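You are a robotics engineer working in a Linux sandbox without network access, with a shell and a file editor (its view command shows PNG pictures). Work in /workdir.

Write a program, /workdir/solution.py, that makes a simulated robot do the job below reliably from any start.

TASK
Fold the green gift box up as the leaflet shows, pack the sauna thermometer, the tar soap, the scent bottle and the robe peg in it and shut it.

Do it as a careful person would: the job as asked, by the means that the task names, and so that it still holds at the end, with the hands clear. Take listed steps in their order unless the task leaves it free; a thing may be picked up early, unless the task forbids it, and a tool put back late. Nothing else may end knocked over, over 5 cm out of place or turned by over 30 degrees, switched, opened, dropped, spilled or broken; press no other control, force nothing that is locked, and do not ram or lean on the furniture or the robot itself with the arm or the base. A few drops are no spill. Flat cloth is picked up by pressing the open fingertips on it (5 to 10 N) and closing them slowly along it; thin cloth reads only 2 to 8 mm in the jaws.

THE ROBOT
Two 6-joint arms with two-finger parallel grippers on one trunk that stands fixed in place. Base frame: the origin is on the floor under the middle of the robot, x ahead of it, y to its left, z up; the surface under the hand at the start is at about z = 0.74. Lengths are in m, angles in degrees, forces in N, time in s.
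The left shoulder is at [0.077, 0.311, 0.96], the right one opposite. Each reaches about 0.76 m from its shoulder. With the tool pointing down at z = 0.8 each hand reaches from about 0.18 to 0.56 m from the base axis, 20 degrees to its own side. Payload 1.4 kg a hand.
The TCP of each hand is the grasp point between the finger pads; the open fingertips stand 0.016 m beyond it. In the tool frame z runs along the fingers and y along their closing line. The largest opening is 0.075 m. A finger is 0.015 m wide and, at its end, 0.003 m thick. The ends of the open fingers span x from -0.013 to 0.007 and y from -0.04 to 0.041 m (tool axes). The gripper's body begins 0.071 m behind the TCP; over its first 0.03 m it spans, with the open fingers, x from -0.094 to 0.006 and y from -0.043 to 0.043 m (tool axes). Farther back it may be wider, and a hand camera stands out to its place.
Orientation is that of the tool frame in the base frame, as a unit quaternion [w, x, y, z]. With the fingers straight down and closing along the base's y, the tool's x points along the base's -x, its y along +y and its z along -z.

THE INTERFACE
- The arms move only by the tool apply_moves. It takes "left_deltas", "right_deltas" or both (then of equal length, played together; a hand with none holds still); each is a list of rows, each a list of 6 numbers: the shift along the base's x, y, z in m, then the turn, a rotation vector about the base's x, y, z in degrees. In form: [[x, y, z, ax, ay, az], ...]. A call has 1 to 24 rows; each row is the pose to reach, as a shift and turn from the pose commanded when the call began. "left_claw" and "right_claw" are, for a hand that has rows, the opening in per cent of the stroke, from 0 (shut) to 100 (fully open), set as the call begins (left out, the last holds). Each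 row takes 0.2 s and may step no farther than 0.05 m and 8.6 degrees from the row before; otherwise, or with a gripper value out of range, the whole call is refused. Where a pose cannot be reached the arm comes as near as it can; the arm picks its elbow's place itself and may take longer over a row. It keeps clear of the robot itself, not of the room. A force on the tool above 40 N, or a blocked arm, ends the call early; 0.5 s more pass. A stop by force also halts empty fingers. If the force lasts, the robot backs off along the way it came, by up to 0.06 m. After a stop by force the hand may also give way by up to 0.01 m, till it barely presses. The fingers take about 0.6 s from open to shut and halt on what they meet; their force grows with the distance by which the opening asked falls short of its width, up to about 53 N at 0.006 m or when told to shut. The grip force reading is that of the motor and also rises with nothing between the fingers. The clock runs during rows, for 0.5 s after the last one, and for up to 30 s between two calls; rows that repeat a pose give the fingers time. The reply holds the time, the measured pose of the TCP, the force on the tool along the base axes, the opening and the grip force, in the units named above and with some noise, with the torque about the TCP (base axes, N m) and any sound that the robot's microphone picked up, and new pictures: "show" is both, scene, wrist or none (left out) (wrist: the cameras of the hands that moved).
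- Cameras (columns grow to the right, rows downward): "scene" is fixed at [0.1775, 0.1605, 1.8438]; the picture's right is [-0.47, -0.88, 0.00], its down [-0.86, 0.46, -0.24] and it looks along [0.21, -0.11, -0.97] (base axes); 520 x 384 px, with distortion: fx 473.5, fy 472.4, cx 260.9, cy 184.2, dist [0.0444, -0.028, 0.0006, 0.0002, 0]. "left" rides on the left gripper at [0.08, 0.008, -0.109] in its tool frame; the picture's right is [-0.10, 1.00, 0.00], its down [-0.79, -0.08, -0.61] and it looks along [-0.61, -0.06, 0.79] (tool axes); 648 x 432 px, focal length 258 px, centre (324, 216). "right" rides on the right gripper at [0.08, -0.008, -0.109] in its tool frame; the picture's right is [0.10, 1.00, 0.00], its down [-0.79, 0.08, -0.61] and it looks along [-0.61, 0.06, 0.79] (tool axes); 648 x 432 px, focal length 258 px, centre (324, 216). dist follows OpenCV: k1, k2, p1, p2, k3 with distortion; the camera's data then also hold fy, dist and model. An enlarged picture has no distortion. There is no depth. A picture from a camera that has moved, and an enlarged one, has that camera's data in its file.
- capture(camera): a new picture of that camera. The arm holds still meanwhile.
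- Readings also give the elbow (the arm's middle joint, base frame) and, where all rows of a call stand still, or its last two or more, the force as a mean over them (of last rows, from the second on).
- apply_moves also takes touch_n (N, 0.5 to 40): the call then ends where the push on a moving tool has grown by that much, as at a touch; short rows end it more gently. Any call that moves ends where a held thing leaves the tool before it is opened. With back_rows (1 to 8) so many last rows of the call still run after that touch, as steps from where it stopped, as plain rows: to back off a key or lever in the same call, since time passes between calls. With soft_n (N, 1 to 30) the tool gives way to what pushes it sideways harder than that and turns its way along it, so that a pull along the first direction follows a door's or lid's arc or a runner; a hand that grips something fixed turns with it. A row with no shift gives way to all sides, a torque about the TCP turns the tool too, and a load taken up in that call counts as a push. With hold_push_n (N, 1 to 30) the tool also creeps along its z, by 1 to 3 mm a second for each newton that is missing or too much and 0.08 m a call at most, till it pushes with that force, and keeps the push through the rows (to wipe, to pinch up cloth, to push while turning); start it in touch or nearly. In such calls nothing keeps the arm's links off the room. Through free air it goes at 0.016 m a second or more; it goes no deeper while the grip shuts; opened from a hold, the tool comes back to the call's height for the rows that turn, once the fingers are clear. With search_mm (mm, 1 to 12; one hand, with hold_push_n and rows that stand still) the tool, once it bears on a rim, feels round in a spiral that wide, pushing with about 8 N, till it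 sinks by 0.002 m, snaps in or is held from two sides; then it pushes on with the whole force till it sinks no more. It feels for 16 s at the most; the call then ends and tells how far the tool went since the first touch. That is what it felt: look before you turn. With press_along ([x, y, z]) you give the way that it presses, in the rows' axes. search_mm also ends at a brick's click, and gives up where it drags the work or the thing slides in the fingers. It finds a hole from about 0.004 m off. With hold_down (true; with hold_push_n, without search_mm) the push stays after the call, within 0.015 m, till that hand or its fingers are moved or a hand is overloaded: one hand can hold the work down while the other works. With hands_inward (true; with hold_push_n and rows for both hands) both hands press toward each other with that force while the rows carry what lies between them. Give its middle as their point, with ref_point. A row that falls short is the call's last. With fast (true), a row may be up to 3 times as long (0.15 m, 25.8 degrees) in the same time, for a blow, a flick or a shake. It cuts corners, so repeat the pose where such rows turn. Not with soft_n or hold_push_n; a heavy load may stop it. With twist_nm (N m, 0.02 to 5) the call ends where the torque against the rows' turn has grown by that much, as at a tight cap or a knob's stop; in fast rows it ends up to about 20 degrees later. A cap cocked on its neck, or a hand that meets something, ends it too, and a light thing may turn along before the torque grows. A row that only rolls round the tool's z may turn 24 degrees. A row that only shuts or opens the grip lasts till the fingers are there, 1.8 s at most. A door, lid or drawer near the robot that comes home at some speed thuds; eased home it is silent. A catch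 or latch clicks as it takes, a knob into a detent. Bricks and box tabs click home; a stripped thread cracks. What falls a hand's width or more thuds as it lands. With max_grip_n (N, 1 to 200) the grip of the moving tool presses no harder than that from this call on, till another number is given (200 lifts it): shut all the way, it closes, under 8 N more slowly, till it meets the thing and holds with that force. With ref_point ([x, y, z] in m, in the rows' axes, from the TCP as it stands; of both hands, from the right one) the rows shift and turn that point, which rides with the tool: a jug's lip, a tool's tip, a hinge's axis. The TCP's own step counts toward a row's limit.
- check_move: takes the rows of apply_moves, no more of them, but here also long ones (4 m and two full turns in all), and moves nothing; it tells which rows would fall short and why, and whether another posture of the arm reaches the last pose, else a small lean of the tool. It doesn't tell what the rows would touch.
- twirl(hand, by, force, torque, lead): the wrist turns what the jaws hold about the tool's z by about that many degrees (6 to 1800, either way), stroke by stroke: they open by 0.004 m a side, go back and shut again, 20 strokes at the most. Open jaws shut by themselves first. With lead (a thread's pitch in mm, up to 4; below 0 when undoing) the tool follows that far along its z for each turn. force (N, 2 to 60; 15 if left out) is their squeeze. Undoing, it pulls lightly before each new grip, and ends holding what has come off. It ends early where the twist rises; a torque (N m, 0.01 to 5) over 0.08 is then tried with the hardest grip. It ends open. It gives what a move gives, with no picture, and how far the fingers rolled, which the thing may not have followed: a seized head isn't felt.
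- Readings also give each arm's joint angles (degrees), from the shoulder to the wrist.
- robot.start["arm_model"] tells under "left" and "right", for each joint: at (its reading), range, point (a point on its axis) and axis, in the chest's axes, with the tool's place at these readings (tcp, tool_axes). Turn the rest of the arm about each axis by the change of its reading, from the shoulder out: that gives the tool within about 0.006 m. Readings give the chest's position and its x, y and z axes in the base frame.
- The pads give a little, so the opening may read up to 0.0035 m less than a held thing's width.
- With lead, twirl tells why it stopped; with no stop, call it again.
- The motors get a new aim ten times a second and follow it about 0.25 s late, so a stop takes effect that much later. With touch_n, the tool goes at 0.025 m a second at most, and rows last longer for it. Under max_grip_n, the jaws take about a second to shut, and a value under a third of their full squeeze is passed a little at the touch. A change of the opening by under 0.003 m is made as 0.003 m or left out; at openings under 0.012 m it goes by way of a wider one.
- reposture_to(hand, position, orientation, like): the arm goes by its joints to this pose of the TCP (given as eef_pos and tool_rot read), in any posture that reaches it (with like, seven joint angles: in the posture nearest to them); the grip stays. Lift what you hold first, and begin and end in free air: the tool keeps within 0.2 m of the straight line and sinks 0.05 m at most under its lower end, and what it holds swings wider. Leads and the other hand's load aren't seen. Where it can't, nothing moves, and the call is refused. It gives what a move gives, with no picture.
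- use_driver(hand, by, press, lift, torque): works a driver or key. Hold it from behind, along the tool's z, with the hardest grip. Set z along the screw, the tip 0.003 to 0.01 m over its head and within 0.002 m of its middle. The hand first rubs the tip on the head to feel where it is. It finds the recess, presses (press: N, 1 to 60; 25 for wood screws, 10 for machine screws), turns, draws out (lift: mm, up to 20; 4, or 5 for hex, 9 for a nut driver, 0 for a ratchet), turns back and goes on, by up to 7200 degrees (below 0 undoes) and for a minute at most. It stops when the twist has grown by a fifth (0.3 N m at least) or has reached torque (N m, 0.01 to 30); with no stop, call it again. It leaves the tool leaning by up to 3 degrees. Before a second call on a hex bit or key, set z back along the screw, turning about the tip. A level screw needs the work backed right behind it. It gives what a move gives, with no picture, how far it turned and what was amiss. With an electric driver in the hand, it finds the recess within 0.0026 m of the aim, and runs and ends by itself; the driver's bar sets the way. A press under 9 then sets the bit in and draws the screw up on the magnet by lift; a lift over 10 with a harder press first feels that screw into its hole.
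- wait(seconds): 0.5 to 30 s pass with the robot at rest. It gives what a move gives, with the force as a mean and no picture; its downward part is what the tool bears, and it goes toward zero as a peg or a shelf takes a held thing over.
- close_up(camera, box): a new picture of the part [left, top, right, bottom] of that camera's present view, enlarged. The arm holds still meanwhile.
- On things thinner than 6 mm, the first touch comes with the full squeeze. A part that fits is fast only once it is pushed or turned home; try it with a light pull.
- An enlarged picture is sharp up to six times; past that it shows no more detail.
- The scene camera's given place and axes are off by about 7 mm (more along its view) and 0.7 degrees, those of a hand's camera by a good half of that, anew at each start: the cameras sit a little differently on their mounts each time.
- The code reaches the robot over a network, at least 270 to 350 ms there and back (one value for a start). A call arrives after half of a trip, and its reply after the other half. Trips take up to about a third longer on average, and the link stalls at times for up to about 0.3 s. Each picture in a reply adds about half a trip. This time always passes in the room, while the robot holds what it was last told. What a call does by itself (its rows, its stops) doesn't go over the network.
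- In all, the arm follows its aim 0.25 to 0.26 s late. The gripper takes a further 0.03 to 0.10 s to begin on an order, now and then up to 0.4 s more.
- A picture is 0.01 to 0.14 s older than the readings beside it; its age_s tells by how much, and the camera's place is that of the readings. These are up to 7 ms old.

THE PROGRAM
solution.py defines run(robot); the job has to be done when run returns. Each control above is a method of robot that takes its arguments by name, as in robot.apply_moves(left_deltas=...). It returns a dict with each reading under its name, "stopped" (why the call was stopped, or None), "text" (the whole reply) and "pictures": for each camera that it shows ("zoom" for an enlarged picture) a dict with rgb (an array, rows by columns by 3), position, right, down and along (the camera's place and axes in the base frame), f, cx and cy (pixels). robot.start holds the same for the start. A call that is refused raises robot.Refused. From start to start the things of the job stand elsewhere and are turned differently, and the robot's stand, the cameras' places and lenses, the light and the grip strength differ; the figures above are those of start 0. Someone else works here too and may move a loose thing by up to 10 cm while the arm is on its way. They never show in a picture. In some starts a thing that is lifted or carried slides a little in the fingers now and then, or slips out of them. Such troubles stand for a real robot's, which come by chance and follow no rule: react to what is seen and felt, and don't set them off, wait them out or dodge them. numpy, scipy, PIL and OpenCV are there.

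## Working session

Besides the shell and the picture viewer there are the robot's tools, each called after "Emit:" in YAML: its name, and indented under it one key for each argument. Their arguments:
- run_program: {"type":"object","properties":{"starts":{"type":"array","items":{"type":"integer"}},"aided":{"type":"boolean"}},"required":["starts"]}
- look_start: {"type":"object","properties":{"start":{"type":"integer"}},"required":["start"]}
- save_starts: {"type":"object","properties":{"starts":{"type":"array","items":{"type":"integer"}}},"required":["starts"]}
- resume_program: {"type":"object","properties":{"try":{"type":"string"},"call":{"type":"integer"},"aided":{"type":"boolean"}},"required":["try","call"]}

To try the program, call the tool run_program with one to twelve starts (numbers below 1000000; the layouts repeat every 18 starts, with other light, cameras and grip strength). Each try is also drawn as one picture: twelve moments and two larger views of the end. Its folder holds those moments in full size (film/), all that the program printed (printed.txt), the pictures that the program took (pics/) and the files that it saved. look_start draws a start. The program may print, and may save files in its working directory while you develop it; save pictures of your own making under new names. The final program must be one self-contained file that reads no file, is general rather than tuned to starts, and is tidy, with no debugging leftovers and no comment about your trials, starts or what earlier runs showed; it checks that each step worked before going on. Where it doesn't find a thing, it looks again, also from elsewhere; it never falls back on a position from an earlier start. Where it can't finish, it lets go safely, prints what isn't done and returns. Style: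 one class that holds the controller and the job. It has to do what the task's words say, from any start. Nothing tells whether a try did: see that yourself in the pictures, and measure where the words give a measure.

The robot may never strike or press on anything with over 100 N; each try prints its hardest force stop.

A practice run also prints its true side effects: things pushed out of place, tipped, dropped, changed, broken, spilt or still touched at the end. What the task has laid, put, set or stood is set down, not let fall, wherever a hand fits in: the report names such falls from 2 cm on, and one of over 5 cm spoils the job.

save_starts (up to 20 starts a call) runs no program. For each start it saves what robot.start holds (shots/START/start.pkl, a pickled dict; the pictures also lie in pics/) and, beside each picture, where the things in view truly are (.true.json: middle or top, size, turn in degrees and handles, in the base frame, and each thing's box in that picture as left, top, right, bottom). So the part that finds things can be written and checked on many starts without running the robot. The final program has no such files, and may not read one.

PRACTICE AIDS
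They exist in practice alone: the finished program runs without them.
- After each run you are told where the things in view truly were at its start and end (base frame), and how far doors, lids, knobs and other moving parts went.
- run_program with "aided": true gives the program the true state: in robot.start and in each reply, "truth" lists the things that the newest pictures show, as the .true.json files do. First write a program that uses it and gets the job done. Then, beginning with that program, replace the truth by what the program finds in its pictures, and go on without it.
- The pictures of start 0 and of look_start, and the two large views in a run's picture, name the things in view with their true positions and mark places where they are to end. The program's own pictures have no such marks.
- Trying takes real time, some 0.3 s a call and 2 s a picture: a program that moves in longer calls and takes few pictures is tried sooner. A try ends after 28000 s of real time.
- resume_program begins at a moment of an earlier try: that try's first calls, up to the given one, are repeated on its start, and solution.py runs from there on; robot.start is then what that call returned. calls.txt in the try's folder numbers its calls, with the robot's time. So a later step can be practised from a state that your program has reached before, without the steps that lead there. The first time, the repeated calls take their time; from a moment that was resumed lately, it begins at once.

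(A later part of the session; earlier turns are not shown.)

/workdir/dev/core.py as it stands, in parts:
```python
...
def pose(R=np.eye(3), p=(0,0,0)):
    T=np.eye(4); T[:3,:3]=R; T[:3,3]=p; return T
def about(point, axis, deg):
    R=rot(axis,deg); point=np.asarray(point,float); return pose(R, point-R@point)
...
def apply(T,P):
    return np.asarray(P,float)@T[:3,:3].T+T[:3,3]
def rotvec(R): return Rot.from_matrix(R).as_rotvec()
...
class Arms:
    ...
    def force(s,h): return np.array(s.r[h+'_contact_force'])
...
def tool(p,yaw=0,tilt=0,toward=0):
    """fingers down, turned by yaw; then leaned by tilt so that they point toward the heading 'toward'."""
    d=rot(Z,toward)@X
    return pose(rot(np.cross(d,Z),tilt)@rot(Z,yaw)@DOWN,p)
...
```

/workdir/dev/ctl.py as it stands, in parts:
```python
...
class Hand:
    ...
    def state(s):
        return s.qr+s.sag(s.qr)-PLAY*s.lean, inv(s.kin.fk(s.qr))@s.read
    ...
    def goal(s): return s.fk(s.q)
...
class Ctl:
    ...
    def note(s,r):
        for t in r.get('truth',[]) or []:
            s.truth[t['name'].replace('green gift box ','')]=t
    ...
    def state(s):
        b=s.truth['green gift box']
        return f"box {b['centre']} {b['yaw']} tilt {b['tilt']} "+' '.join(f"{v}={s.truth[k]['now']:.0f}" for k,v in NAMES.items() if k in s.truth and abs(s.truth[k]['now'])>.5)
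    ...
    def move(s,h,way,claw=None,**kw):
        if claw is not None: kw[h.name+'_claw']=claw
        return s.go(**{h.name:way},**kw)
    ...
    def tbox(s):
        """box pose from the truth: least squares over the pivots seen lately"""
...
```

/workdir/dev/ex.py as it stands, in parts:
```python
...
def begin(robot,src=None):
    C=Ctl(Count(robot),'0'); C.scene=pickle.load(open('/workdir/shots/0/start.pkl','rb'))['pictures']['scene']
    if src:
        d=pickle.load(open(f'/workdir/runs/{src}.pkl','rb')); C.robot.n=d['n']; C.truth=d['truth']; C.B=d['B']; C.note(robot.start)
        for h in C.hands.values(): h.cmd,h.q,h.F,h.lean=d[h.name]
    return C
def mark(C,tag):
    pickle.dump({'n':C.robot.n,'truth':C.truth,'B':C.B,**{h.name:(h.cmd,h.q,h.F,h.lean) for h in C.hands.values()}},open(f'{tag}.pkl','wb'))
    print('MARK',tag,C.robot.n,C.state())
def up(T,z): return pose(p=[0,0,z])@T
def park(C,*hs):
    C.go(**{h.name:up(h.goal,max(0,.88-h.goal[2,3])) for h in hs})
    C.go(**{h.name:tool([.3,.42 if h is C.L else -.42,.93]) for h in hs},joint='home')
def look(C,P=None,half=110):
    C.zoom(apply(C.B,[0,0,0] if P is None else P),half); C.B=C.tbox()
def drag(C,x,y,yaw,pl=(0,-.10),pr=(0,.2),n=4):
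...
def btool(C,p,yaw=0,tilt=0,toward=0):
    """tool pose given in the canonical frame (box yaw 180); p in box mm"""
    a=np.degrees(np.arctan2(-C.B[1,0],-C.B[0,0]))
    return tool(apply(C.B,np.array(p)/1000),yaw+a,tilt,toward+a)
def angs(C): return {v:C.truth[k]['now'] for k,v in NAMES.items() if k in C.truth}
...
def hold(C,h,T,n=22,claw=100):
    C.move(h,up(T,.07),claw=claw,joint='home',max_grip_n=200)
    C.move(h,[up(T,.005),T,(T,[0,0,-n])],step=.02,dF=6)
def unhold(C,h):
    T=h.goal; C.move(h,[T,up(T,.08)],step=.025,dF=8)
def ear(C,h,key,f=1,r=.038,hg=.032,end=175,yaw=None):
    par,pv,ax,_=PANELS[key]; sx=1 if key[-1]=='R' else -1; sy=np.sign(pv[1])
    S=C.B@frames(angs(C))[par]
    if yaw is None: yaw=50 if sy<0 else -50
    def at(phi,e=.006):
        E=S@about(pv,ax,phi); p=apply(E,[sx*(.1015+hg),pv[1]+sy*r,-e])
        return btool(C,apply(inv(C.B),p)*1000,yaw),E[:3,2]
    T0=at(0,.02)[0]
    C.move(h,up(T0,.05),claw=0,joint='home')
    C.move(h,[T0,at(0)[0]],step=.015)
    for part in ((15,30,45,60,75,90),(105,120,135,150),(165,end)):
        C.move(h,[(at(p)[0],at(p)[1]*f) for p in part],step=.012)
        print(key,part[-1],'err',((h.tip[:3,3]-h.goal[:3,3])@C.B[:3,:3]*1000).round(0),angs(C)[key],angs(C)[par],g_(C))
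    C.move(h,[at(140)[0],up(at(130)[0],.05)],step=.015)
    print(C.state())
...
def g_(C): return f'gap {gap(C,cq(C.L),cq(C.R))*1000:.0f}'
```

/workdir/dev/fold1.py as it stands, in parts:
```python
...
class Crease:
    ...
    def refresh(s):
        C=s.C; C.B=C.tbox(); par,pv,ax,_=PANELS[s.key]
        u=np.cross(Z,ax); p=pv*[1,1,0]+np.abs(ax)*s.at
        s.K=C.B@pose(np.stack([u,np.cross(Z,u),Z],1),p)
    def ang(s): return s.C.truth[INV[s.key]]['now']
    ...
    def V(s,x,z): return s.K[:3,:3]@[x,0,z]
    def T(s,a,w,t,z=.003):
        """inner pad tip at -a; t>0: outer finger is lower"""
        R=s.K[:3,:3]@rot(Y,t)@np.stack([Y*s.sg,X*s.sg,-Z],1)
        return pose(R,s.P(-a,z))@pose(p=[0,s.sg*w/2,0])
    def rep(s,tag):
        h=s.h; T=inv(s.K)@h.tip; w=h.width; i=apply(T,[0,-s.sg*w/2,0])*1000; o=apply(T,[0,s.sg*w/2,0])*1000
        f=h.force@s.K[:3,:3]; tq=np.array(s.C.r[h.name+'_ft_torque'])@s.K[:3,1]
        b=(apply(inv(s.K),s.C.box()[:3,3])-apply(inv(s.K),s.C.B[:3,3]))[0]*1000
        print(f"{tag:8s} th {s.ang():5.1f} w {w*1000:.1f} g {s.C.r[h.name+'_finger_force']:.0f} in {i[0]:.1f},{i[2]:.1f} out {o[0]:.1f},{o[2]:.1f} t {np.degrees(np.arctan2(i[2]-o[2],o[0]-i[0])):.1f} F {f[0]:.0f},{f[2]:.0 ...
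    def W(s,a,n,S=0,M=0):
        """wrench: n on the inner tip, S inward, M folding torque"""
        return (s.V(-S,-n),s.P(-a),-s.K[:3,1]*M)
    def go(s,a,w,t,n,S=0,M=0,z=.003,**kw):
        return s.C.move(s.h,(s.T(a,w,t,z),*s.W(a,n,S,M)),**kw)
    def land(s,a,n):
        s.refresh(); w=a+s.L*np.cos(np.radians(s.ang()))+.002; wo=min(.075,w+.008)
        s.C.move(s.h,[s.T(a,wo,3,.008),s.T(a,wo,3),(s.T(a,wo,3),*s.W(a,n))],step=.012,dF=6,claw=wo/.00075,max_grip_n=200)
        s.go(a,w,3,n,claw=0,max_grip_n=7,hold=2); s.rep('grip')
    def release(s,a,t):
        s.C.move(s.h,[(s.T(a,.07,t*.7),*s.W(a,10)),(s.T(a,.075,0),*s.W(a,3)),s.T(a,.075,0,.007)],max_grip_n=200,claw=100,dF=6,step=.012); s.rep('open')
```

Emit:
resume_program:
  try: "030_start0"
  call: 59
  aided: true

```text
start 0: the program ran to its end; ended at 215 s after 47 calls; force stops 0; side effects: none; picture: runs/034_start0/film.png
truly, at the start (base frame, m): green gift box middle [0.347, 0.009, 0.741], turned -166.0 degrees; sauna thermometer middle [0.52, 0.206, 0.752], turned 115.0 degrees; green gift box inside top [0.348, 0.008, 0.743], turned -166.0 degrees; tar soap middle [0.466, 0.365, 0.752], turned -55.0 degrees; scent bottle middle [0.255, -0.38, 0.752], turned -120.0 degrees; robe peg middle [0.385, -0.379, 0.755], turned 104.0 degrees; green gift box lid middle [0.396, -0.191, 0.741], turned to 0.0 degrees (shut 90.0, open 0.0); green gift box right lid wing middle [0.285, -0.222, 0.741], turned to 0.0 degrees (shut 90.0, open 0.0); green gift box back wall middle [0.372, -0.094, 0.741], turned to -0.0 degrees (shut 90.0, open 0.0); green gift box right back ear middle [0.25, -0.123, 0.741], turned to 0.0 degrees (shut 90.0, open 0.0); green gift box lid flap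 middle [0.419, -0.284, 0.741], turned to 0.0 degrees (shut 90.0, open 0.0); green gift box left lid wing middle [0.509, -0.167, 0.741], turned to 0.0 degrees (shut 90.0, open 0.0); green gift box left back ear middle [0.494, -0.063, 0.741], turned to 0.0 degrees (shut 90.0, open 0.0); green gift box right side middle [0.225, -0.021, 0.741], turned to 0.0 degrees (shut 90.0, open 0.0); green gift box left side middle [0.469, 0.039, 0.741], turned to 0.0 degrees (shut 90.0, open 0.0); green gift box front wall middle [0.322, 0.112, 0.741], turned to -0.0 degrees (shut 90.0, open 0.0)
truly, at the end (base frame, m): green gift box middle [0.383, 0.015, 0.742], turned -172.0 degrees; sauna thermometer middle [0.52, 0.206, 0.752], turned 115.0 degrees; green gift box inside top [0.383, 0.014, 0.743], turned -172.0 degrees; tar soap middle [0.466, 0.365, 0.752], turned -55.0 degrees; scent bottle middle [0.255, -0.38, 0.752], turned -120.0 degrees; robe peg middle [0.385, -0.379, 0.755], turned 104.0 degrees; green gift box lid flap middle [0.425, -0.284, 0.742], turned to 0.2 degrees (shut 90.0, open 0.0); green gift box right lid wing middle [0.298, -0.208, 0.742], turned to 0.2 degrees (shut 90.0, open 0.0); green gift box inner wall middle [0.361, 0.173, 0.748], turned to 1.2 degrees (shut 90.0, open 0.0); green gift box lid middle [0.412, -0.189, 0.741], turned to 0.0 degrees (shut 90.0, open 0.0); green gift box wall top middle [0.364, 0.147, 0.742], turned to 10.8 degrees (shut 90.0, open 0.0); green gift box front wall middle [0.368, 0.12, 0.742], turned to -0.0 degrees (shut 90.0, open 0.0); green gift box right front ear middle [0.282, 0.082, 0.778], turned to 86.9 degrees (shut 90.0, open 0.0); green gift box left front ear middle [0.452, 0.106, 0.773], turned to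 86.8 degrees (shut 90.0, open 0.0); green gift box right back ear middle [0.303, -0.076, 0.776], turned to 88.4 degrees (shut 90.0, open 0.0); green gift box left lid wing middle [0.526, -0.176, 0.742], turned to 0.2 degrees (shut 90.0, open 0.0)
truly, parts that move: green gift box lid turns from 90 (shut) to 0 (open) degrees: 0 at the start, -0.6 to 1.3 on the way, 0 at the end; green gift box right lid wing turns from 90 (shut) to 0 (open) degrees: 0 at the start, 0 to 0.2 on the way, 0.2 at the end; green gift box back wall turns from 90 (shut) to 0 (open) degrees: -0 at the start, -1.6 to 1.9 on the way, -0 at the end; green gift box right back ear turns from 90 (shut) to 0 (open) degrees: 0 at the start, -0.3 to 172 on the way, 88.4 at the end; green gift box lid flap turns from 90 (shut) to 0 (open) degrees: 0 at the start, 0 to 0.2 on the way, 0.2 at the end; green gift box left lid wing turns from 90 (shut) to 0 (open) degrees: 0 at the start, 0 to 0.2 on the way, 0.2 at the end; green gift box left back ear turns from 90 (shut) to 0 (open) degrees: 0 at the start, 0 to 170.2 on the way, 87.9 at the end; green gift box right side turns from 90 (shut) to 0 (open) degrees: 0 at the start, 0 to 86.4 on the way, 56.6 at the end
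fearL 90 err [-8. -2. -8.] 87.1 86.4 gap 128
fearL 150 err [-6. -6. -8.] 145.0 67.8 gap 98
fearL 175 err [-5. -4. -9.] 171.9 60.1 gap 93
box [0.374, 0.02, 0.742] -175.0 tilt 0 sideR=70 sideL=60 fearL=90
fearR 90 err [ 0. -4. -9.] 83.9 86.4 gap 142
fearR 150 err [-5. -1. -9.] 144.2 63.4 gap 117
fearR 175 err [ -5.  -0. -10.] 169.1 61.8 gap 120
box [0.374, 0.02, 0.742] -175.0 tilt 0 sideR=62 sideL=60 fearR=88 fearL=90
MARK fears 78 box [0.374, 0.02, 0.742] -175.0 tilt 0 sideR=62 sideL=60 fearR=87 fearL=89
bearL 90 err [-1.  3. -2.] 76.9 82.7 gap 110
bearL 150 err [-2.  3. -1.] 144.8 64.5 gap 76
bearL 175 err [-1.  3. -1.] 170.2 58.8 gap 64
box [0.374, 0.02, 0.742] -175.0 tilt 0 inner=1 sideR=62 sideL=60 fearR=87 fearL=89 bearL=88
bearR 90 err [ 3.  3. -2.] 84.4 75.3 gap 139
bearR 150 err [-2. -0. -1.] 146.9 58.5 gap 110
bearR 175 err [ 0.  1. -2.] 172.0 57.1 gap 107
box [0.374, 0.02, 0.742] -175.0 tilt 0 sideR=57 sideL=60 fearR=87 fearL=89 bearR=89 bearL=88
MARK ears 96 box [0.374, 0.02, 0.742] -175.0 tilt 0 sideR=57 sideL=60 fearR=87 fearL=89 bearR=89 bearL=88
grip     th   0.8 w 72.2 g 6 in -14.6,-3.9 out 57.6,-4.5 t 0.4 F 3,31 M 1.32 box -0
tilt     th  32.7 w 57.7 g 1 in -11.2,1.0 out 36.4,33.7 t -34.5 F 1,29 M 1.35 box -2
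open     th  10.8 w 74.5 g 0 in -13.7,2.4 out 60.7,5.3 t -2.3 F -2,1 M -0.00 box -6
MARK lift 106 box [0.383, 0.015, 0.742] -172.0 tilt 0 top=11 inner=1 sideR=57 sideL=72 fearR=87 fearL=87 bearR=88 bearL=88
```

```bash
cd /workdir; cat >> dev/ex.py <<'EOF'
def A(C,*ks): a=angs(C); return ' '.join(f'{k}={a[k]:.0f}' for k in ks)
def err(C,h,K): 
    e=(h.tip[:3,3]-h.goal[:3,3])@K.K[:3,:3]*1000; return f'e {e[0]:.0f},{e[2]:.0f}'
def roll(C,L,R):
    K=Crease(C,L,'front',.02,1); B0=C.box()[:3,3]
    H=btool(C,[0,45,3],0,28,90); hold(C,R,H,n=24,claw=0)
    def P(u,z,w,t,fu=0,fz=0): T=K.T(-u/1000,w/1000,t,z/1000); return (T,K.V(fu,fz),K.P(u/1000,z/1000))
    def step(way,**kw):
        r=C.move(L,way,step=.012,**kw)
        print(err(C,L,K),A(C,'front','top','inner','sideL','sideR','fearL','fearR'),'w',round(L.width*1000),'F',(L.force@K.K[:3,:3])[[0,2]].round(),'box',((C.box()[:3,3]-B0)*1000).round(),g_(C))
    C.move(L,P(115,60,0,20)[0],claw=0,joint='home'); look(C)
    step([P(115,6,0,20),P(104,6,0,20),P(102,6,0,20,-4,1)])
    def arc(th,r,f): a=np.radians(th+6); return P(r*np.cos(a)+3.5,r*np.sin(a)-6,0,20,-f,3*np.cos(a))
    step([arc(t,99,5) for t in (5,10,20)])
    step([arc(t,97,5) for t in (30,40,50)])
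    step([arc(t,92,5) for t in (60,70,80)])
    def top(th,w,t,f=6,r=38): a=np.radians(th); return P(-3-r*np.sin(a),51+r*np.cos(a),w,t,-f*np.cos(a),-f*np.sin(a))
    step([top(15,0,20),top(30,0,20)])
    step([top(50,0,15),top(70,0,10)])
    step([top(90,0,10)])
    return K,P,step,top
EOF
cat > solution.py <<'EOF'
import sys; sys.path.insert(0,'/workdir/dev')
from ex import *
def run(robot):
    C=begin(robot,'034_start0/lift'); L,R=C.L,C.R
    look(C)
    K,P,step,top=roll(C,L,R); look(C,[0,-.06,.03],60)
    step([top(90,25,10)],claw=33)
    step([top(90,50,5)],claw=67)
    step([top(110,50,0),top(130,45,0)],claw=60)
    step([P(-22,22,30,0,0,-3)],claw=40); look(C,[0,-.06,.03],60)
    step([P(-12,20,16,0,0,-3)],claw=21)
    step([P(-9,18,10,0,0,-3)],claw=0,max_grip_n=35,hold=2)
    step([P(-9,14,10,0,0,-12)],hold=2)
    step([P(-20,18,35,0)],claw=45,max_grip_n=200)
    step([P(-20,80,35,0)])
    unhold(C,R); park(C,L,R); look(C); mark(C,'front')
EOF
```

```text
(no output)
```

Emit:
resume_program:
  try: "034_start0"
  call: 106
  aided: true

```text
start 0: the program ran to its end; ended at 260 s after 27 calls; force stops 0; side effects: none; picture: runs/035_start0/film.png
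truly, at the start (base frame, m): green gift box middle [0.347, 0.009, 0.741], turned -166.0 degrees; sauna thermometer middle [0.52, 0.206, 0.752], turned 115.0 degrees; green gift box inside top [0.348, 0.008, 0.743], turned -166.0 degrees; tar soap middle [0.466, 0.365, 0.752], turned -55.0 degrees; scent bottle middle [0.255, -0.38, 0.752], turned -120.0 degrees; robe peg middle [0.385, -0.379, 0.755], turned 104.0 degrees; green gift box lid middle [0.396, -0.191, 0.741], turned to 0.0 degrees (shut 90.0, open 0.0); green gift box right lid wing middle [0.285, -0.222, 0.741], turned to 0.0 degrees (shut 90.0, open 0.0); green gift box back wall middle [0.372, -0.094, 0.741], turned to -0.0 degrees (shut 90.0, open 0.0); green gift box right back ear middle [0.25, -0.123, 0.741], turned to 0.0 degrees (shut 90.0, open 0.0); green gift box lid flap middle [0.419, -0.284, 0.741], turned to 0.0 degrees (shut 90.0, open 0.0); green gift box left lid wing middle [0.509, -0.167, 0.741], turned to 0.0 degrees (shut 90.0, open 0.0); green gift box left back ear middle [0.494, -0.063, 0.741], turned to 0.0 degrees (shut 90.0, open 0.0); green gift box right side middle [0.225, -0.021, 0.741], turned to 0.0 degrees (shut 90.0, open 0.0); green gift box left side middle [0.469, 0.039, 0.741], turned to 0.0 degrees (shut 90.0, open 0.0); green gift box front wall middle [0.322, 0.112, 0.741], turned to -0.0 degrees (shut 90.0, open 0.0)
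truly, at the end (base frame, m): green gift box middle [0.388, 0.016, 0.741], turned -172.0 degrees; sauna thermometer middle [0.52, 0.206, 0.752], turned 115.0 degrees; green gift box inside top [0.388, 0.014, 0.743], turned -172.0 degrees; tar soap middle [0.466, 0.365, 0.752], turned -55.0 degrees; scent bottle middle [0.255, -0.38, 0.752], turned -120.0 degrees; robe peg middle [0.385, -0.379, 0.755], turned 104.0 degrees; green gift box lid flap middle [0.432, -0.283, 0.742], turned to 0.2 degrees (shut 90.0, open 0.0); green gift box right lid wing middle [0.304, -0.208, 0.742], turned to 0.2 degrees (shut 90.0, open 0.0); green gift box lid middle [0.418, -0.188, 0.742], turned to -0.1 degrees (shut 90.0, open 0.0); green gift box inner wall middle [0.373, 0.115, 0.81], turned to 3.4 degrees (shut 90.0, open 0.0); green gift box wall top middle [0.372, 0.123, 0.785], turned to 48.2 degrees (shut 90.0, open 0.0); green gift box front wall middle [0.374, 0.11, 0.762], turned to 55.8 degrees (shut 90.0, open 0.0); green gift box right front ear middle [0.295, 0.083, 0.774], turned to 87.2 degrees (shut 90.0, open 0.0); green gift box right back ear middle [0.316, -0.074, 0.773], turned to 88.4 degrees (shut 90.0, open 0.0); green gift box left front ear middle [0.454, 0.105, 0.772], turned to 89.4 degrees (shut 90.0, open 0.0); green gift box left lid wing middle [0.533, -0.174, 0.742], turned to 0.2 degrees (shut 90.0, open 0.0)
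truly, parts that move: green gift box lid turns from 90 (shut) to 0 (open) degrees: 0 at the start, -0.6 to 1.3 on the way, -0.1 at the end; green gift box right lid wing turns from 90 (shut) to 0 (open) degrees: 0 at the start, 0 to 0.2 on the way, 0.2 at the end; green gift box back wall turns from 90 (shut) to 0 (open) degrees: -0 at the start, -1.6 to 1.9 on the way, 0.1 at the end; green gift box right back ear turns from 90 (shut) to 0 (open) degrees: 0 at the start, -0.3 to 172 on the way, 88.4 at the end; green gift box lid flap turns from 90 (shut) to 0 (open) degrees: 0 at the start, 0 to 0.2 on the way, 0.2 at the end; green gift box left lid wing turns from 90 (shut) to 0 (open) degrees: 0 at the start, 0 to 0.2 on the way, 0.2 at the end; green gift box left back ear turns from 90 (shut) to 0 (open) degrees: 0 at the start, 0 to 170.2 on the way, 88 at the end; green gift box right side turns from 90 (shut) to 0 (open) degrees: 0 at the start, 0 to 91.6 on the way, 70.3 at the end
e -1,-5 front=-0 top=11 inner=1 sideL=79 sideR=57 fearL=87 fearR=87 w 0 F [7. 3.] box [5. 1. 0.] gap 167
e -6,-2 front=10 top=25 inner=10 sideL=79 sideR=57 fearL=87 fearR=87 w 0 F [ 5. -1.] box [5. 1. 0.] gap 158
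e -11,-0 front=40 top=30 inner=12 sideL=79 sideR=57 fearL=87 fearR=87 w 0 F [ 5. -1.] box [5. 1. 0.] gap 137
e -16,-1 front=84 top=22 inner=8 sideL=79 sideR=57 fearL=88 fearR=90 w 0 F [4. 0.] box [5. 1. 0.] gap 103
e -9,-8 front=96 top=30 inner=11 sideL=79 sideR=58 fearL=134 fearR=113 w 0 F [6. 3.] box [5. 1. 0.] gap 75
e -5,-5 front=100 top=53 inner=14 sideL=76 sideR=70 fearL=150 fearR=138 w 0 F [5. 7.] box [5. 1. 0.] gap 40
e -3,5 front=101 top=56 inner=14 sideL=75 sideR=74 fearL=150 fearR=144 w 0 F [ 2. 14.] box [5. 1. 0.] gap 44
e -24,9 front=100 top=59 inner=14 sideL=74 sideR=74 fearL=145 fearR=145 w 25 F [-5.  9.] box [5. 1. 0.] gap 57
e -35,12 front=87 top=71 inner=13 sideL=75 sideR=74 fearL=129 fearR=131 w 50 F [-4. 12.] box [5. 1. 0.] gap 65
e -37,28 front=86 top=77 inner=13 sideL=79 sideR=78 fearL=133 fearR=135 w 44 F [-10.  22.] box [5. 1. 0.] gap 76
e -41,29 front=92 top=78 inner=11 sideL=88 sideR=88 fearL=146 fearR=150 w 29 F [-4. 20.] box [5. 1. 0.] gap 61
e -38,30 front=92 top=79 inner=11 sideL=89 sideR=89 fearL=147 fearR=150 w 15 F [-5. 20.] box [5. 1. 0.] gap 64
e -30,31 front=92 top=80 inner=10 sideL=89 sideR=89 fearL=147 fearR=151 w 0 F [-1. 21.] box [5. 1. 0.] gap 63
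e -27,29 front=92 top=81 inner=10 sideL=90 sideR=90 fearL=148 fearR=152 w 0 F [-1. 29.] box [5. 1. 0.] gap 61
e -47,33 front=92 top=82 inner=10 sideL=91 sideR=92 fearL=149 fearR=153 w 34 F [-4. 15.] box [5. 1. 0.] gap 64
e 2,-9 front=57 top=51 inner=4 sideL=79 sideR=70 fearL=90 fearR=87 w 34 F [-0. -2.] box [5. 1. 0.] gap 75
MARK front 133 box [0.388, 0.016, 0.741] -172.0 tilt 0 front=56 top=48 inner=3 sideR=70 sideL=76 fearR=87 fearL=89 bearR=88 bearL=88
```

```bash
cd /workdir; cat > solution.py <<'EOF'
import sys; sys.path.insert(0,'/workdir/dev')
from ex import *
def run(robot):
    C=begin(robot,'030_start0/near'); L,R=C.L,C.R
    look(C)
    K=Crease(C,L,'sideL',-.03,1)
    C.move(L,K.T(.05,.075,3,.07),claw=100,joint='home')
    for n,wait in ((12,0),(26,0),(26,30),(26,0)):
        a=K.L+.004; K.refresh()
        C.move(L,[K.T(a,.075,3,.008),(K.T(a,.075,-5),*K.W(a,22)),(K.T(a,.075,-22),*K.W(a,22))],step=.012,dF=6)
        for w in (.05,.035,.02):
            K.go(a,w,-36,22,0,.2,claw=w/.00075,max_grip_n=16,hold=2)
        K.rep('swept')
        T=K.T(.052,.02,-5,.016)
        C.move(L,(T,K.V(0,-n)),hold=2); K.rep(f'press {n}')
        if wait: r=C.robot.wait(seconds=wait); C.note(r); K.rep('waited')
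        C.move(L,[K.T(.052,.02,0,.02),K.T(.03,.02,0,.045),K.T(.0,.02,0,.065)],step=.008,max_grip_n=200); K.rep('free')
        r=C.robot.wait(seconds=10); C.note(r); K.rep('later')
        C.move(L,K.T(.05,.075,3,.07),claw=100)
EOF
```

```text
(no output)
```

Emit:
resume_program:
  try: "030_start0"
  call: 59
  aided: true

```text
start 0: the program ran to its end; ended at 265 s after 35 calls; force stops 1, the hardest at 40 N; side effects: none; picture: runs/036_start0/film.png
truly, at the start (base frame, m): green gift box middle [0.347, 0.009, 0.741], turned -166.0 degrees; sauna thermometer middle [0.52, 0.206, 0.752], turned 115.0 degrees; green gift box inside top [0.348, 0.008, 0.743], turned -166.0 degrees; tar soap middle [0.466, 0.365, 0.752], turned -55.0 degrees; scent bottle middle [0.255, -0.38, 0.752], turned -120.0 degrees; robe peg middle [0.385, -0.379, 0.755], turned 104.0 degrees; green gift box lid middle [0.396, -0.191, 0.741], turned to 0.0 degrees (shut 90.0, open 0.0); green gift box right lid wing middle [0.285, -0.222, 0.741], turned to 0.0 degrees (shut 90.0, open 0.0); green gift box back wall middle [0.372, -0.094, 0.741], turned to -0.0 degrees (shut 90.0, open 0.0); green gift box right back ear middle [0.25, -0.123, 0.741], turned to 0.0 degrees (shut 90.0, open 0.0); green gift box lid flap middle [0.419, -0.284, 0.741], turned to 0.0 degrees (shut 90.0, open 0.0); green gift box left lid wing middle [0.509, -0.167, 0.741], turned to 0.0 degrees (shut 90.0, open 0.0); green gift box left back ear middle [0.494, -0.063, 0.741], turned to 0.0 degrees (shut 90.0, open 0.0); green gift box right side middle [0.225, -0.021, 0.741], turned to 0.0 degrees (shut 90.0, open 0.0); green gift box left side middle [0.469, 0.039, 0.741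], turned to 0.0 degrees (shut 90.0, open 0.0); green gift box front wall middle [0.322, 0.112, 0.741], turned to -0.0 degrees (shut 90.0, open 0.0)
truly, at the end (base frame, m): green gift box middle [0.299, 0.006, 0.742], turned -167.0 degrees; sauna thermometer middle [0.52, 0.206, 0.752], turned 115.0 degrees; green gift box inside top [0.3, 0.004, 0.743], turned -167.0 degrees; tar soap middle [0.466, 0.365, 0.752], turned -55.0 degrees; scent bottle middle [0.255, -0.38, 0.752], turned -120.0 degrees; robe peg middle [0.385, -0.379, 0.755], turned 104.0 degrees; green gift box left side middle [0.395, 0.028, 0.765], turned to 97.7 degrees (shut 90.0, open 0.0); green gift box left front ear middle [0.392, 0.129, 0.768], turned to -45.2 degrees (shut 90.0, open 0.0); green gift box front wall middle [0.275, 0.109, 0.742], turned to 0.0 degrees (shut 90.0, open 0.0); green gift box left back ear middle [0.436, -0.062, 0.768], turned to -45.2 degrees (shut 90.0, open 0.0); green gift box wall top middle [0.269, 0.135, 0.742], turned to 0.0 degrees (shut 90.0, open 0.0); green gift box inner wall middle [0.262, 0.161, 0.742], turned to 0.0 degrees (shut 90.0, open 0.0); green gift box back wall middle [0.323, -0.097, 0.742], turned to -0.0 degrees (shut 90.0, open 0.0); green gift box right side middle [0.192, -0.02, 0.764], turned to 69.1 degrees (shut 90.0, open 0.0); green gift box right front ear middle [0.167, 0.085, 0.764], turned to -0.2 degrees (shut 90.0, open 0.0); green gift box right back ear middle [0.216, -0.122, 0.764], turned to -0.3 degrees (shut 90.0, open 0.0)
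truly, parts that move: green gift box lid turns from 90 (shut) to 0 (open) degrees: 0 at the start, 0 to 0 on the way, -0 at the end; green gift box right lid wing turns from 90 (shut) to 0 (open) degrees: 0 at the start, 0 to 0.2 on the way, 0.2 at the end; green gift box back wall turns from 90 (shut) to 0 (open) degrees: -0 at the start, -0 to 0.1 on the way, -0 at the end; green gift box right back ear turns from 90 (shut) to 0 (open) degrees: 0 at the start, -0.3 to 0 on the way, -0.3 at the end; green gift box lid flap turns from 90 (shut) to 0 (open) degrees: 0 at the start, 0 to 0.1 on the way, 0.1 at the end; green gift box left lid wing turns from 90 (shut) to 0 (open) degrees: 0 at the start, 0 to 0.2 on the way, 0.2 at the end; green gift box left back ear turns from 90 (shut) to 0 (open) degrees: 0 at the start, -78.9 to 0.4 on the way, -45.2 at the end; green gift box right side turns from 90 (shut) to 0 (open) degrees: 0 at the start, 0 to 69.9 on the way, 69.1 at the end
   TEXT ['stopped in row 1 (left hand): the force on the tool passed its limit at 40 N (the readings are from after the stop); the commanded pose is now the measured one']
   STOPPED stopped in row 1 (left hand): the force on the tool passed its limit at 40 N (the readings are from after the stop); the commanded pose is now the measured one
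swept    th 138.5 w 21.8 g 7 in -44.7,0.6 out -27.3,13.8 t -37.3 F 5,19 M -0.36 box -3
   TEXT ['stopped in row 1 (left hand): the held thing left the tool; the commanded pose is now the measured one']
   STOPPED stopped in row 1 (left hand): the held thing left the tool; the commanded pose is now the measured one
press 12 th 121.3 w 19.1 g 1 in -30.9,12.9 out -16.5,25.4 t -41.0 F 1,2 M -0.04 box -5
free     th  72.7 w 18.7 g 0 in -12.9,54.7 out 5.8,53.4 t 4.1 F -7,-0 M -0.05 box -35
later    th  72.7 w 18.7 g 0 in -12.9,54.7 out 5.8,53.4 t 4.1 F -7,-0 M -0.05 box -35
swept    th 147.7 w 26.1 g 8 in -54.6,0.0 out -33.5,15.3 t -35.9 F -1,26 M -0.37 box 0
   TEXT ['stopped in row 4 (left hand): the held thing left the tool; the commanded pose is now the measured one']
   STOPPED stopped in row 4 (left hand): the held thing left the tool; the commanded pose is now the measured one
press 26 th 124.7 w 20.3 g 1 in -31.0,11.2 out -12.2,18.7 t -21.7 F 2,1 M -0.06 box -1
free     th  79.2 w 19.9 g 0 in -14.4,57.4 out 5.5,56.0 t 4.1 F -6,1 M -0.02 box -33
later    th  79.2 w 19.9 g 0 in -14.4,57.4 out 5.5,56.0 t 4.1 F -6,1 M -0.02 box -33
swept    th 155.6 w 23.8 g 4 in -58.3,0.7 out -38.8,14.4 t -35.2 F -0,28 M -0.09 box 0
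press 26 th 162.7 w 21.1 g 1 in -59.6,9.2 out -38.5,10.2 t -2.8 F -2,27 M -0.52 box 0
waited   th 162.8 w 21.1 g 1 in -59.6,9.2 out -38.5,10.2 t -2.8 F -2,27 M -0.52 box 0
free     th  97.6 w 20.7 g 0 in -14.7,56.6 out 5.9,55.1 t 4.1 F -4,0 M -0.04 box -6
later    th  97.6 w 20.7 g 0 in -14.7,56.6 out 5.9,55.1 t 4.1 F -4,0 M -0.04 box -6
swept    th 161.5 w 21.1 g 7 in -61.9,1.3 out -44.5,13.2 t -34.3 F -3,28 M -0.32 box 0
press 26 th 163.1 w 19.9 g 0 in -65.3,10.0 out -45.5,10.5 t -1.4 F -2,31 M -0.58 box 0
free     th  97.7 w 19.9 g 0 in -15.0,56.5 out 4.9,55.0 t 4.4 F -4,0 M -0.04 box -2
later    th  97.7 w 19.9 g 0 in -15.0,56.5 out 4.9,55.0 t 4.4 F -4,0 M -0.04 box -2
```

```bash
cd /workdir
cat >> dev/ex.py <<'EOF'
def fold2(C,h,key,at,sg,a=.017,n=26,wait=20,press=22,first=False):
    K=Crease(C,h,key,at,sg); L=K.L
    C.move(h,K.T(a,.07,3,.07),claw=93,joint='home',max_grip_n=200); look(C,apply(inv(C.B),K.P(0)),70)
    K.land(a,n); w0=min(.075,h.width+.007); a=h.width-L if False else a
    K.go(a,h.width,1,n,1,.2,max_grip_n=17)
    K.go(a,h.width-.004,-30,n,0,.4,turn=4); K.rep('lift')
    if first: K.release(a,-30); return K
    m=17
    for th,rolls in ((16,((-14,.003),(-28,.011),(-42,.021))),(28,((-14,.007),(-30,.02),(-36,.034)))):
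        C.move(h,[(K.T(a,w0,t),*K.W(a,m)) for t in (-18,1)],claw=w0/.00075,max_grip_n=200,turn=6,dF=5)
        w=a+L*np.cos(np.radians(th))
        K.go(a,w,1,m,claw=.022/.00075,max_grip_n=7,hold=2); K.rep('regrip'); w=h.width
        C.move(h,[(K.T(a,w-d,t),*K.W(a,m,0,.25)) for t,d in rolls],turn=4,max_grip_n=10); K.rep('roll')
    K.release(a,-36)
    a=L+.004
    C.move(h,[K.T(.017,.075,0,.012),K.T(a,.075,0,.012),(K.T(a,.075,-5),*K.W(a,m)),(K.T(a,.075,-22),*K.W(a,m))],step=.012,dF=6); K.rep('lean')
    for w,t in ((.05,-30),(.032,-33),(.02,-35)):
        K.go(a,w,t,m,0,.2,claw=w/.00075,max_grip_n=12,hold=1); K.rep(f'w {w}')
    w=h.width+.0035
    C.move(h,(K.T(a,w,-12,.006),K.V(0,-press),K.P(-a+w,.01)),claw=w/.00075,max_grip_n=200,hold=1,turn=4); K.rep('press')
    C.note(C.robot.wait(seconds=wait))
    C.move(h,[K.T(a,w,-5,.02),K.T(a-.01,w,0,L*.9),K.T(.03,w,0,L+.02),K.T(.03,w,0,.08)],step=.012,dF=6); K.rep('free')
    return K
EOF
sed -i "s/T0=at(0,.02)\[0\]/p0=min(0,angs(C)[key]); T0=at(p0,.018)[0]/; s/C.move(h,\[T0,at(0)\[0\]\],step=.015)/C.move(h,[T0]+[at(p)[0] for p in np.linspace(p0,0,4)],step=.015)/" dev/ex.py
cat > solution.py <<'EOF'
import sys; sys.path.insert(0,'/workdir/dev')
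from ex import *
def run(robot):
    C=begin(robot,'030_start0/drag'); L,R=C.L,C.R
    drag(C,.385,.03,180); park(C,R); mark(C,'drag')
    fold2(C,L,'sideL',-.03,1); mark(C,'far')
    fold2(C,L,'sideR',-.03,-1); park(C,L); look(C); mark(C,'near')
EOF
```

```text
(no output)
```

Emit:
resume_program:
  try: "030_start0"
  call: 7
  aided: true

```text
start 0: the program crashed; ended at 29 s after 7 calls; force stops 0; side effects: none; picture: runs/037_start0/film.png
truly, at the start (base frame, m): green gift box middle [0.347, 0.009, 0.741], turned -166.0 degrees; sauna thermometer middle [0.52, 0.206, 0.752], turned 115.0 degrees; green gift box inside top [0.348, 0.008, 0.743], turned -166.0 degrees; tar soap middle [0.466, 0.365, 0.752], turned -55.0 degrees; scent bottle middle [0.255, -0.38, 0.752], turned -120.0 degrees; robe peg middle [0.385, -0.379, 0.755], turned 104.0 degrees; green gift box lid middle [0.396, -0.191, 0.741], turned to 0.0 degrees (shut 90.0, open 0.0); green gift box right lid wing middle [0.285, -0.222, 0.741], turned to 0.0 degrees (shut 90.0, open 0.0); green gift box back wall middle [0.372, -0.094, 0.741], turned to -0.0 degrees (shut 90.0, open 0.0); green gift box right back ear middle [0.25, -0.123, 0.741], turned to 0.0 degrees (shut 90.0, open 0.0); green gift box lid flap middle [0.419, -0.284, 0.741], turned to 0.0 degrees (shut 90.0, open 0.0); green gift box left lid wing middle [0.509, -0.167, 0.741], turned to 0.0 degrees (shut 90.0, open 0.0); green gift box left back ear middle [0.494, -0.063, 0.741], turned to 0.0 degrees (shut 90.0, open 0.0); green gift box right side middle [0.225, -0.021, 0.741], turned to 0.0 degrees (shut 90.0, open 0.0); green gift box left side middle [0.469, 0.039, 0.741], turned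 to 0.0 degrees (shut 90.0, open 0.0); green gift box front wall middle [0.322, 0.112, 0.741], turned to -0.0 degrees (shut 90.0, open 0.0)
truly, at the end (base frame, m): green gift box middle [0.37, 0.029, 0.742], turned -175.0 degrees; sauna thermometer middle [0.52, 0.206, 0.752], turned 115.0 degrees; green gift box inside top [0.37, 0.027, 0.743], turned -175.0 degrees; tar soap middle [0.466, 0.365, 0.752], turned -55.0 degrees; scent bottle middle [0.255, -0.38, 0.752], turned -120.0 degrees; robe peg middle [0.385, -0.379, 0.755], turned 104.0 degrees; green gift box front wall middle [0.361, 0.134, 0.741], turned to 0.0 degrees (shut 90.0, open 0.0); green gift box wall top middle [0.359, 0.161, 0.742], turned to 0.1 degrees (shut 90.0, open 0.0); green gift box inner wall middle [0.357, 0.188, 0.742], turned to 0.0 degrees (shut 90.0, open 0.0); green gift box left front ear middle [0.486, 0.146, 0.742], turned to 0.1 degrees (shut 90.0, open 0.0); green gift box left side middle [0.495, 0.039, 0.742], turned to 0.0 degrees (shut 90.0, open 0.0); green gift box right front ear middle [0.236, 0.125, 0.742], turned to 0.0 degrees (shut 90.0, open 0.0); green gift box right side middle [0.245, 0.018, 0.742], turned to 0.0 degrees (shut 90.0, open 0.0); green gift box back wall middle [0.379, -0.077, 0.742], turned to -0.0 degrees (shut 90.0, open 0.0); green gift box left back ear middle [0.504, -0.066, 0.742], turned to 0.0 degrees (shut 90.0, open 0.0); green gift box right back ear middle [0.254, -0.087, 0.742], turned to 0.0 degrees (shut 90.0, open 0.0)
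truly, parts that move: green gift box lid turns from 90 (shut) to 0 (open) degrees: 0 at the start, 0 to 0 on the way, 0 at the end; green gift box right lid wing turns from 90 (shut) to 0 (open) degrees: 0 at the start, 0 to 0.1 on the way, 0.1 at the end; green gift box back wall turns from 90 (shut) to 0 (open) degrees: -0 at the start, -0 to -0 on the way, -0 at the end; green gift box right back ear turns from 90 (shut) to 0 (open) degrees: 0 at the start, 0 to 0 on the way, 0 at the end; green gift box lid flap turns from 90 (shut) to 0 (open) degrees: 0 at the start, 0 to 0.1 on the way, 0.1 at the end; green gift box left lid wing turns from 90 (shut) to 0 (open) degrees: 0 at the start, 0 to 0.1 on the way, 0.1 at the end; green gift box left back ear turns from 90 (shut) to 0 (open) degrees: 0 at the start, 0 to 0 on the way, 0 at the end; green gift box right side turns from 90 (shut) to 0 (open) degrees: 0 at the start, 0 to 0 on the way, 0 at the end
drag err [array([-0.0135, -0.0008, -0.0006]), array([-0.0012,  0.0022, -0.0015])]
box [0.37, 0.029, 0.742] -175.0 tilt 0 
MARK drag 14 box [0.37, 0.029, 0.742] -175.0 tilt 0 
Traceback (most recent call last):
  File "solution.py", line 6, in run
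    fold2(C,L,'sideL',-.03,1); mark(C,'far')
    ~~~~~^^^^^^^^^^^^^^^^^^^^
  File "/workdir/dev/ex.py", line 114, in fold2
    C.move(h,K.T(a,.07,3,.07),claw=93,joint='home',max_grip_n=200); look(C,apply(inv(C.B),K.P(0)),70)
    ~~~~~~^^^^^^^^^^^^^^^^^^^^^^^^^^^^^^^^^^^^^^^^^^^^^^^^^^^^^^^^
  File "/workdir/dev/ctl.py", line 126, in move
    return s.go(**{h.name:way},**kw)
           ~~~~^^^^^^^^^^^^^^^^^^^^^
  File "/workdir/dev/ctl.py", line 107, in go
    if not q1[h][1]: raise RuntimeError(f'unreachable {h.name} {q1[h][0]}')
                     ^^^^^^^^^^^^^^^^^^^^^^^^^^^^^^^^^^^^^^^^^^^^^^^^^^^^^^
RuntimeError: unreachable left [ 31.2983  74.4825  22.4501  85.4924  88.2353 -53.9428]
```

```bash
cd /workdir; sed -i "s/C.move(h,K.T(a,.07,3,.07),claw=93,joint='home',max_grip_n=200); look(C,apply(inv(C.B),K.P(0)),70)/C.move(h,K.T(a,.07,-8,.07),claw=93,joint='home',max_grip_n=200); look(C,apply(inv(C.B),K.P(0)),70)/" dev/ex.py
cat > solution.py <<'EOF'
import sys; sys.path.insert(0,'/workdir/dev')
from ex import *
def run(robot):
    C=begin(robot,'037_start0/drag'); L,R=C.L,C.R
    fold2(C,L,'sideL',-.05,1); mark(C,'far')
    fold2(C,L,'sideR',.0,-1); park(C,L); look(C); mark(C,'near')
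EOF
```

```text
(no output)
```

Emit:
resume_program:
  try: "037_start0"
  call: 14
  aided: true

```text
start 0: the program crashed; ended at 95 s after 23 calls; force stops 0; side effects: none; picture: runs/038_start0/film.png
truly, at the start (base frame, m): green gift box middle [0.347, 0.009, 0.741], turned -166.0 degrees; sauna thermometer middle [0.52, 0.206, 0.752], turned 115.0 degrees; green gift box inside top [0.348, 0.008, 0.743], turned -166.0 degrees; tar soap middle [0.466, 0.365, 0.752], turned -55.0 degrees; scent bottle middle [0.255, -0.38, 0.752], turned -120.0 degrees; robe peg middle [0.385, -0.379, 0.755], turned 104.0 degrees; green gift box lid middle [0.396, -0.191, 0.741], turned to 0.0 degrees (shut 90.0, open 0.0); green gift box right lid wing middle [0.285, -0.222, 0.741], turned to 0.0 degrees (shut 90.0, open 0.0); green gift box back wall middle [0.372, -0.094, 0.741], turned to -0.0 degrees (shut 90.0, open 0.0); green gift box right back ear middle [0.25, -0.123, 0.741], turned to 0.0 degrees (shut 90.0, open 0.0); green gift box lid flap middle [0.419, -0.284, 0.741], turned to 0.0 degrees (shut 90.0, open 0.0); green gift box left lid wing middle [0.509, -0.167, 0.741], turned to 0.0 degrees (shut 90.0, open 0.0); green gift box left back ear middle [0.494, -0.063, 0.741], turned to 0.0 degrees (shut 90.0, open 0.0); green gift box right side middle [0.225, -0.021, 0.741], turned to 0.0 degrees (shut 90.0, open 0.0); green gift box left side middle [0.469, 0.039, 0.741], turned to 0.0 degrees (shut 90.0, open 0.0); green gift box front wall middle [0.322, 0.112, 0.741], turned to -0.0 degrees (shut 90.0, open 0.0)
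truly, at the end (base frame, m): green gift box middle [0.353, 0.02, 0.741], turned -173.0 degrees; sauna thermometer middle [0.52, 0.206, 0.752], turned 115.0 degrees; green gift box inside top [0.353, 0.019, 0.743], turned -173.0 degrees; tar soap middle [0.466, 0.365, 0.752], turned -55.0 degrees; scent bottle middle [0.255, -0.38, 0.752], turned -120.0 degrees; robe peg middle [0.385, -0.379, 0.755], turned 104.0 degrees; green gift box right side middle [0.228, 0.006, 0.742], turned to 0.1 degrees (shut 90.0, open 0.0); green gift box right front ear middle [0.216, 0.112, 0.742], turned to 0.0 degrees (shut 90.0, open 0.0); green gift box right back ear middle [0.241, -0.099, 0.742], turned to 0.1 degrees (shut 90.0, open 0.0); green gift box front wall middle [0.34, 0.125, 0.742], turned to 0.5 degrees (shut 90.0, open 0.0); green gift box back wall middle [0.365, -0.085, 0.741], turned to 0.0 degrees (shut 90.0, open 0.0); green gift box wall top middle [0.337, 0.153, 0.742], turned to 0.1 degrees (shut 90.0, open 0.0); green gift box inner wall middle [0.334, 0.179, 0.742], turned to 0.0 degrees (shut 90.0, open 0.0); green gift box right lid wing middle [0.263, -0.201, 0.742], turned to 0.1 degrees (shut 90.0, open 0.0); green gift box lid middle [0.377, -0.185, 0.741], turned to -0.0 degrees (shut 90.0, open 0.0); green gift box left side middle [0.474, 0.035, 0.754], turned to 30.5 degrees (shut 90.0, open 0.0)
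truly, parts that move: green gift box lid turns from 90 (shut) to 0 (open) degrees: 0 at the start, 0 to 0 on the way, -0 at the end; green gift box right lid wing turns from 90 (shut) to 0 (open) degrees: 0 at the start, 0 to 0.1 on the way, 0.1 at the end; green gift box back wall turns from 90 (shut) to 0 (open) degrees: -0 at the start, -0 to 0.1 on the way, 0 at the end; green gift box right back ear turns from 90 (shut) to 0 (open) degrees: 0 at the start, 0 to 0.2 on the way, 0.1 at the end; green gift box lid flap turns from 90 (shut) to 0 (open) degrees: 0 at the start, 0 to 0.1 on the way, 0.1 at the end; green gift box left lid wing turns from 90 (shut) to 0 (open) degrees: 0 at the start, 0 to 0.2 on the way, 0.2 at the end; green gift box left back ear turns from 90 (shut) to 0 (open) degrees: 0 at the start, 0 to 0 on the way, 0 at the end; green gift box right side turns from 90 (shut) to 0 (open) degrees: 0 at the start, 0 to 0.1 on the way, 0.1 at the end
grip     th   0.0 w 64.7 g 8 in -15.3,-1.0 out 49.4,-3.5 t 2.2 F 3,22 M 0.64 box 2
lift     th  15.3 w 40.6 g 0 in -14.6,0.2 out 20.8,20.1 t -29.3 F 1,20 M 0.28 box 1
regrip   th  15.3 w 56.6 g 2 in -9.2,0.4 out 47.4,0.5 t -0.1 F -1,15 M 0.42 box 2
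roll     th  57.5 w 41.0 g 13 in -7.8,3.9 out 21.8,32.2 t -43.7 F 6,13 M 0.21 box -4
regrip   th  25.2 w 53.0 g 0 in -5.6,0.5 out 47.4,1.2 t -0.8 F -1,14 M 0.25 box -3
roll     th  66.0 w 39.8 g 8 in -12.1,2.7 out 19.1,27.3 t -38.3 F 5,13 M 0.21 box -6
open     th  30.2 w 74.9 g 0 in -15.1,16.3 out 59.8,17.0 t -0.5 F -5,-0 M -0.05 box -8
lean     th  30.6 w 74.1 g 0 in -53.1,2.2 out 15.9,29.2 t -21.4 F 2,14 M 0.47 box -18
w 0.05   th  30.6 w 51.9 g 0 in -52.8,2.3 out -8.2,28.7 t -30.6 F 1,12 M 0.17 box -17
w 0.032  th  30.6 w 32.4 g 0 in -51.9,2.3 out -24.7,20.0 t -33.1 F 3,13 M 0.09 box -17
w 0.02   th  30.6 w 20.7 g 0 in -52.0,2.2 out -35.1,14.1 t -35.0 F 2,14 M -0.04 box -16
press    th  30.6 w 23.0 g 0 in -51.6,1.2 out -29.1,5.9 t -11.7 F 0,19 M 0.01 box -16
free     th  30.5 w 23.8 g 0 in -30.5,79.8 out -6.7,79.7 t 0.1 F 8,-1 M 0.03 box -18
MARK far 34 box [0.353, 0.02, 0.741] -173.0 tilt 0 sideL=30
   TEXT ["left hand out of reach, approached as far as the arm can: row 8 (row 8: the arm would meet the robot's body; short by 0.008 m and 1.0 degrees)"]
out of reach
```

```bash
cd /workdir; cat >> dev/ex.py <<'EOF'
def slide(C,h,x,y,yaw,at=(0,0),tyaw=0,n=10):
    B0=C.tbox(); B1=pose(rot(Z,yaw),[x,y,.74]); a0=np.degrees(np.arctan2(-B0[1,0],-B0[0,0]))
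    T0=tool(apply(B0,[*at,.003]),a0+tyaw); T1=B1@inv(B0)@T0
    C.move(h,up(T0,.07),claw=100,joint='home',max_grip_n=200); C.move(h,[up(T0,.004),(T0,[0,0,-n])],step=.02,dF=5)
    G=h.tip; D=B1@inv(B0); want=D@G; T=T1
    for i in range(3):
        C.move(h,(T,[0,0,-n]),step=.012,turn=3)
        e=want[:3,3]-h.tip[:3,3]; e[2]=0; w=np.degrees(rotvec(want[:3,:3]@h.tip[:3,:3].T))[2]
        print('slide err',(e*1000).round(),round(w,1))
        if np.linalg.norm(e)<.003 and abs(w)<1: break
        T=pose(p=e)@about(T[:3,3],Z,w)@T
    C.move(h,[(T1,[0,0,-n]),T1,up(T1,.07)],step=.02,dF=5); look(C); print(C.state())
def fold3(C,h,key,at,sg,n=25,wait=20,press=22,first=False):
    K=Crease(C,h,key,at,sg); L=K.L
    C.move(h,K.T(.02,.075,-8,.07),claw=100,joint='home',max_grip_n=200)
    for i in range(7):
        look(C,apply(inv(C.B),K.P(0)),70); K.refresh(); th=K.ang()
        if first and th>6: return
        e=L*np.cos(np.radians(th)); a=min(L+.003,.069-e)
        if th<5: a=min(a,.02)
        C.move(h,[K.T(a,.075,-4,.05),K.T(a,.075,3,.008),K.T(a,.075,3),(K.T(a,.075,3),*K.W(a,n))],step=.015,dF=6,claw=100)
        if a>L-.006: break
        K.go(a,a+e+.002,3,n,claw=.022/.00075,max_grip_n=7,hold=2); K.rep('grip'); w=h.width
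        if th<5:
            K.go(a,w,1,n,1,.2,max_grip_n=17); K.go(a,w-.003,-26,n,0,.4,turn=4); K.rep('lift')
        else:
            for t in (-13,-26,-38):
                K.go(a,h.width-.004,t,n,0,.2,turn=4,max_grip_n=9); K.rep('roll')
                if h.width<.03: break
        w=min(.075,h.width+.025)
        C.move(h,[(K.T(a,w,-25),*K.W(a,n*.6)),(K.T(a,.075,-10),*K.W(a,n*.4)),K.T(a,.075,-5),K.T(a,.075,-5,.07)],max_grip_n=200,claw=100,dF=6,step=.02); K.rep('open')
    m=20; C.move(h,(K.T(a,.075,-20),*K.W(a,m)),turn=5)
    for w,t in ((.05,-30),(.034,-34),(.022,-35)):
        K.go(a,w,t,m,0,.2,claw=w/.00075,max_grip_n=12,hold=1); K.rep(f'w {w}')
    w=h.width+.0035
    C.move(h,(K.T(a,w,-10 if L>.045 else 0,.004),K.V(0,-press),K.P(-a+w,.008)),claw=w/.00075,max_grip_n=200,hold=1,turn=4); K.rep('press')
    C.note(C.robot.wait(seconds=wait))
    C.move(h,[K.T(a,w,-5,.02),K.T(a-.005,w,0,L*.7),K.T(.03,w,0,L+.015),K.T(.03,w,0,.08)],step=.012,dF=6); K.rep('free')
EOF
cat > solution.py <<'EOF'
import sys; sys.path.insert(0,'/workdir/dev')
from ex import *
def run(robot):
    C=begin(robot,'037_start0/drag'); L,R=C.L,C.R
    fold3(C,L,'sideL',-.05,1); mark(C,'far')
    slide(C,L,.385,.03,180)
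    fold3(C,L,'sideR',-.03,-1); park(C,L); look(C); mark(C,'near')
EOF
```

```text
(no output)
```

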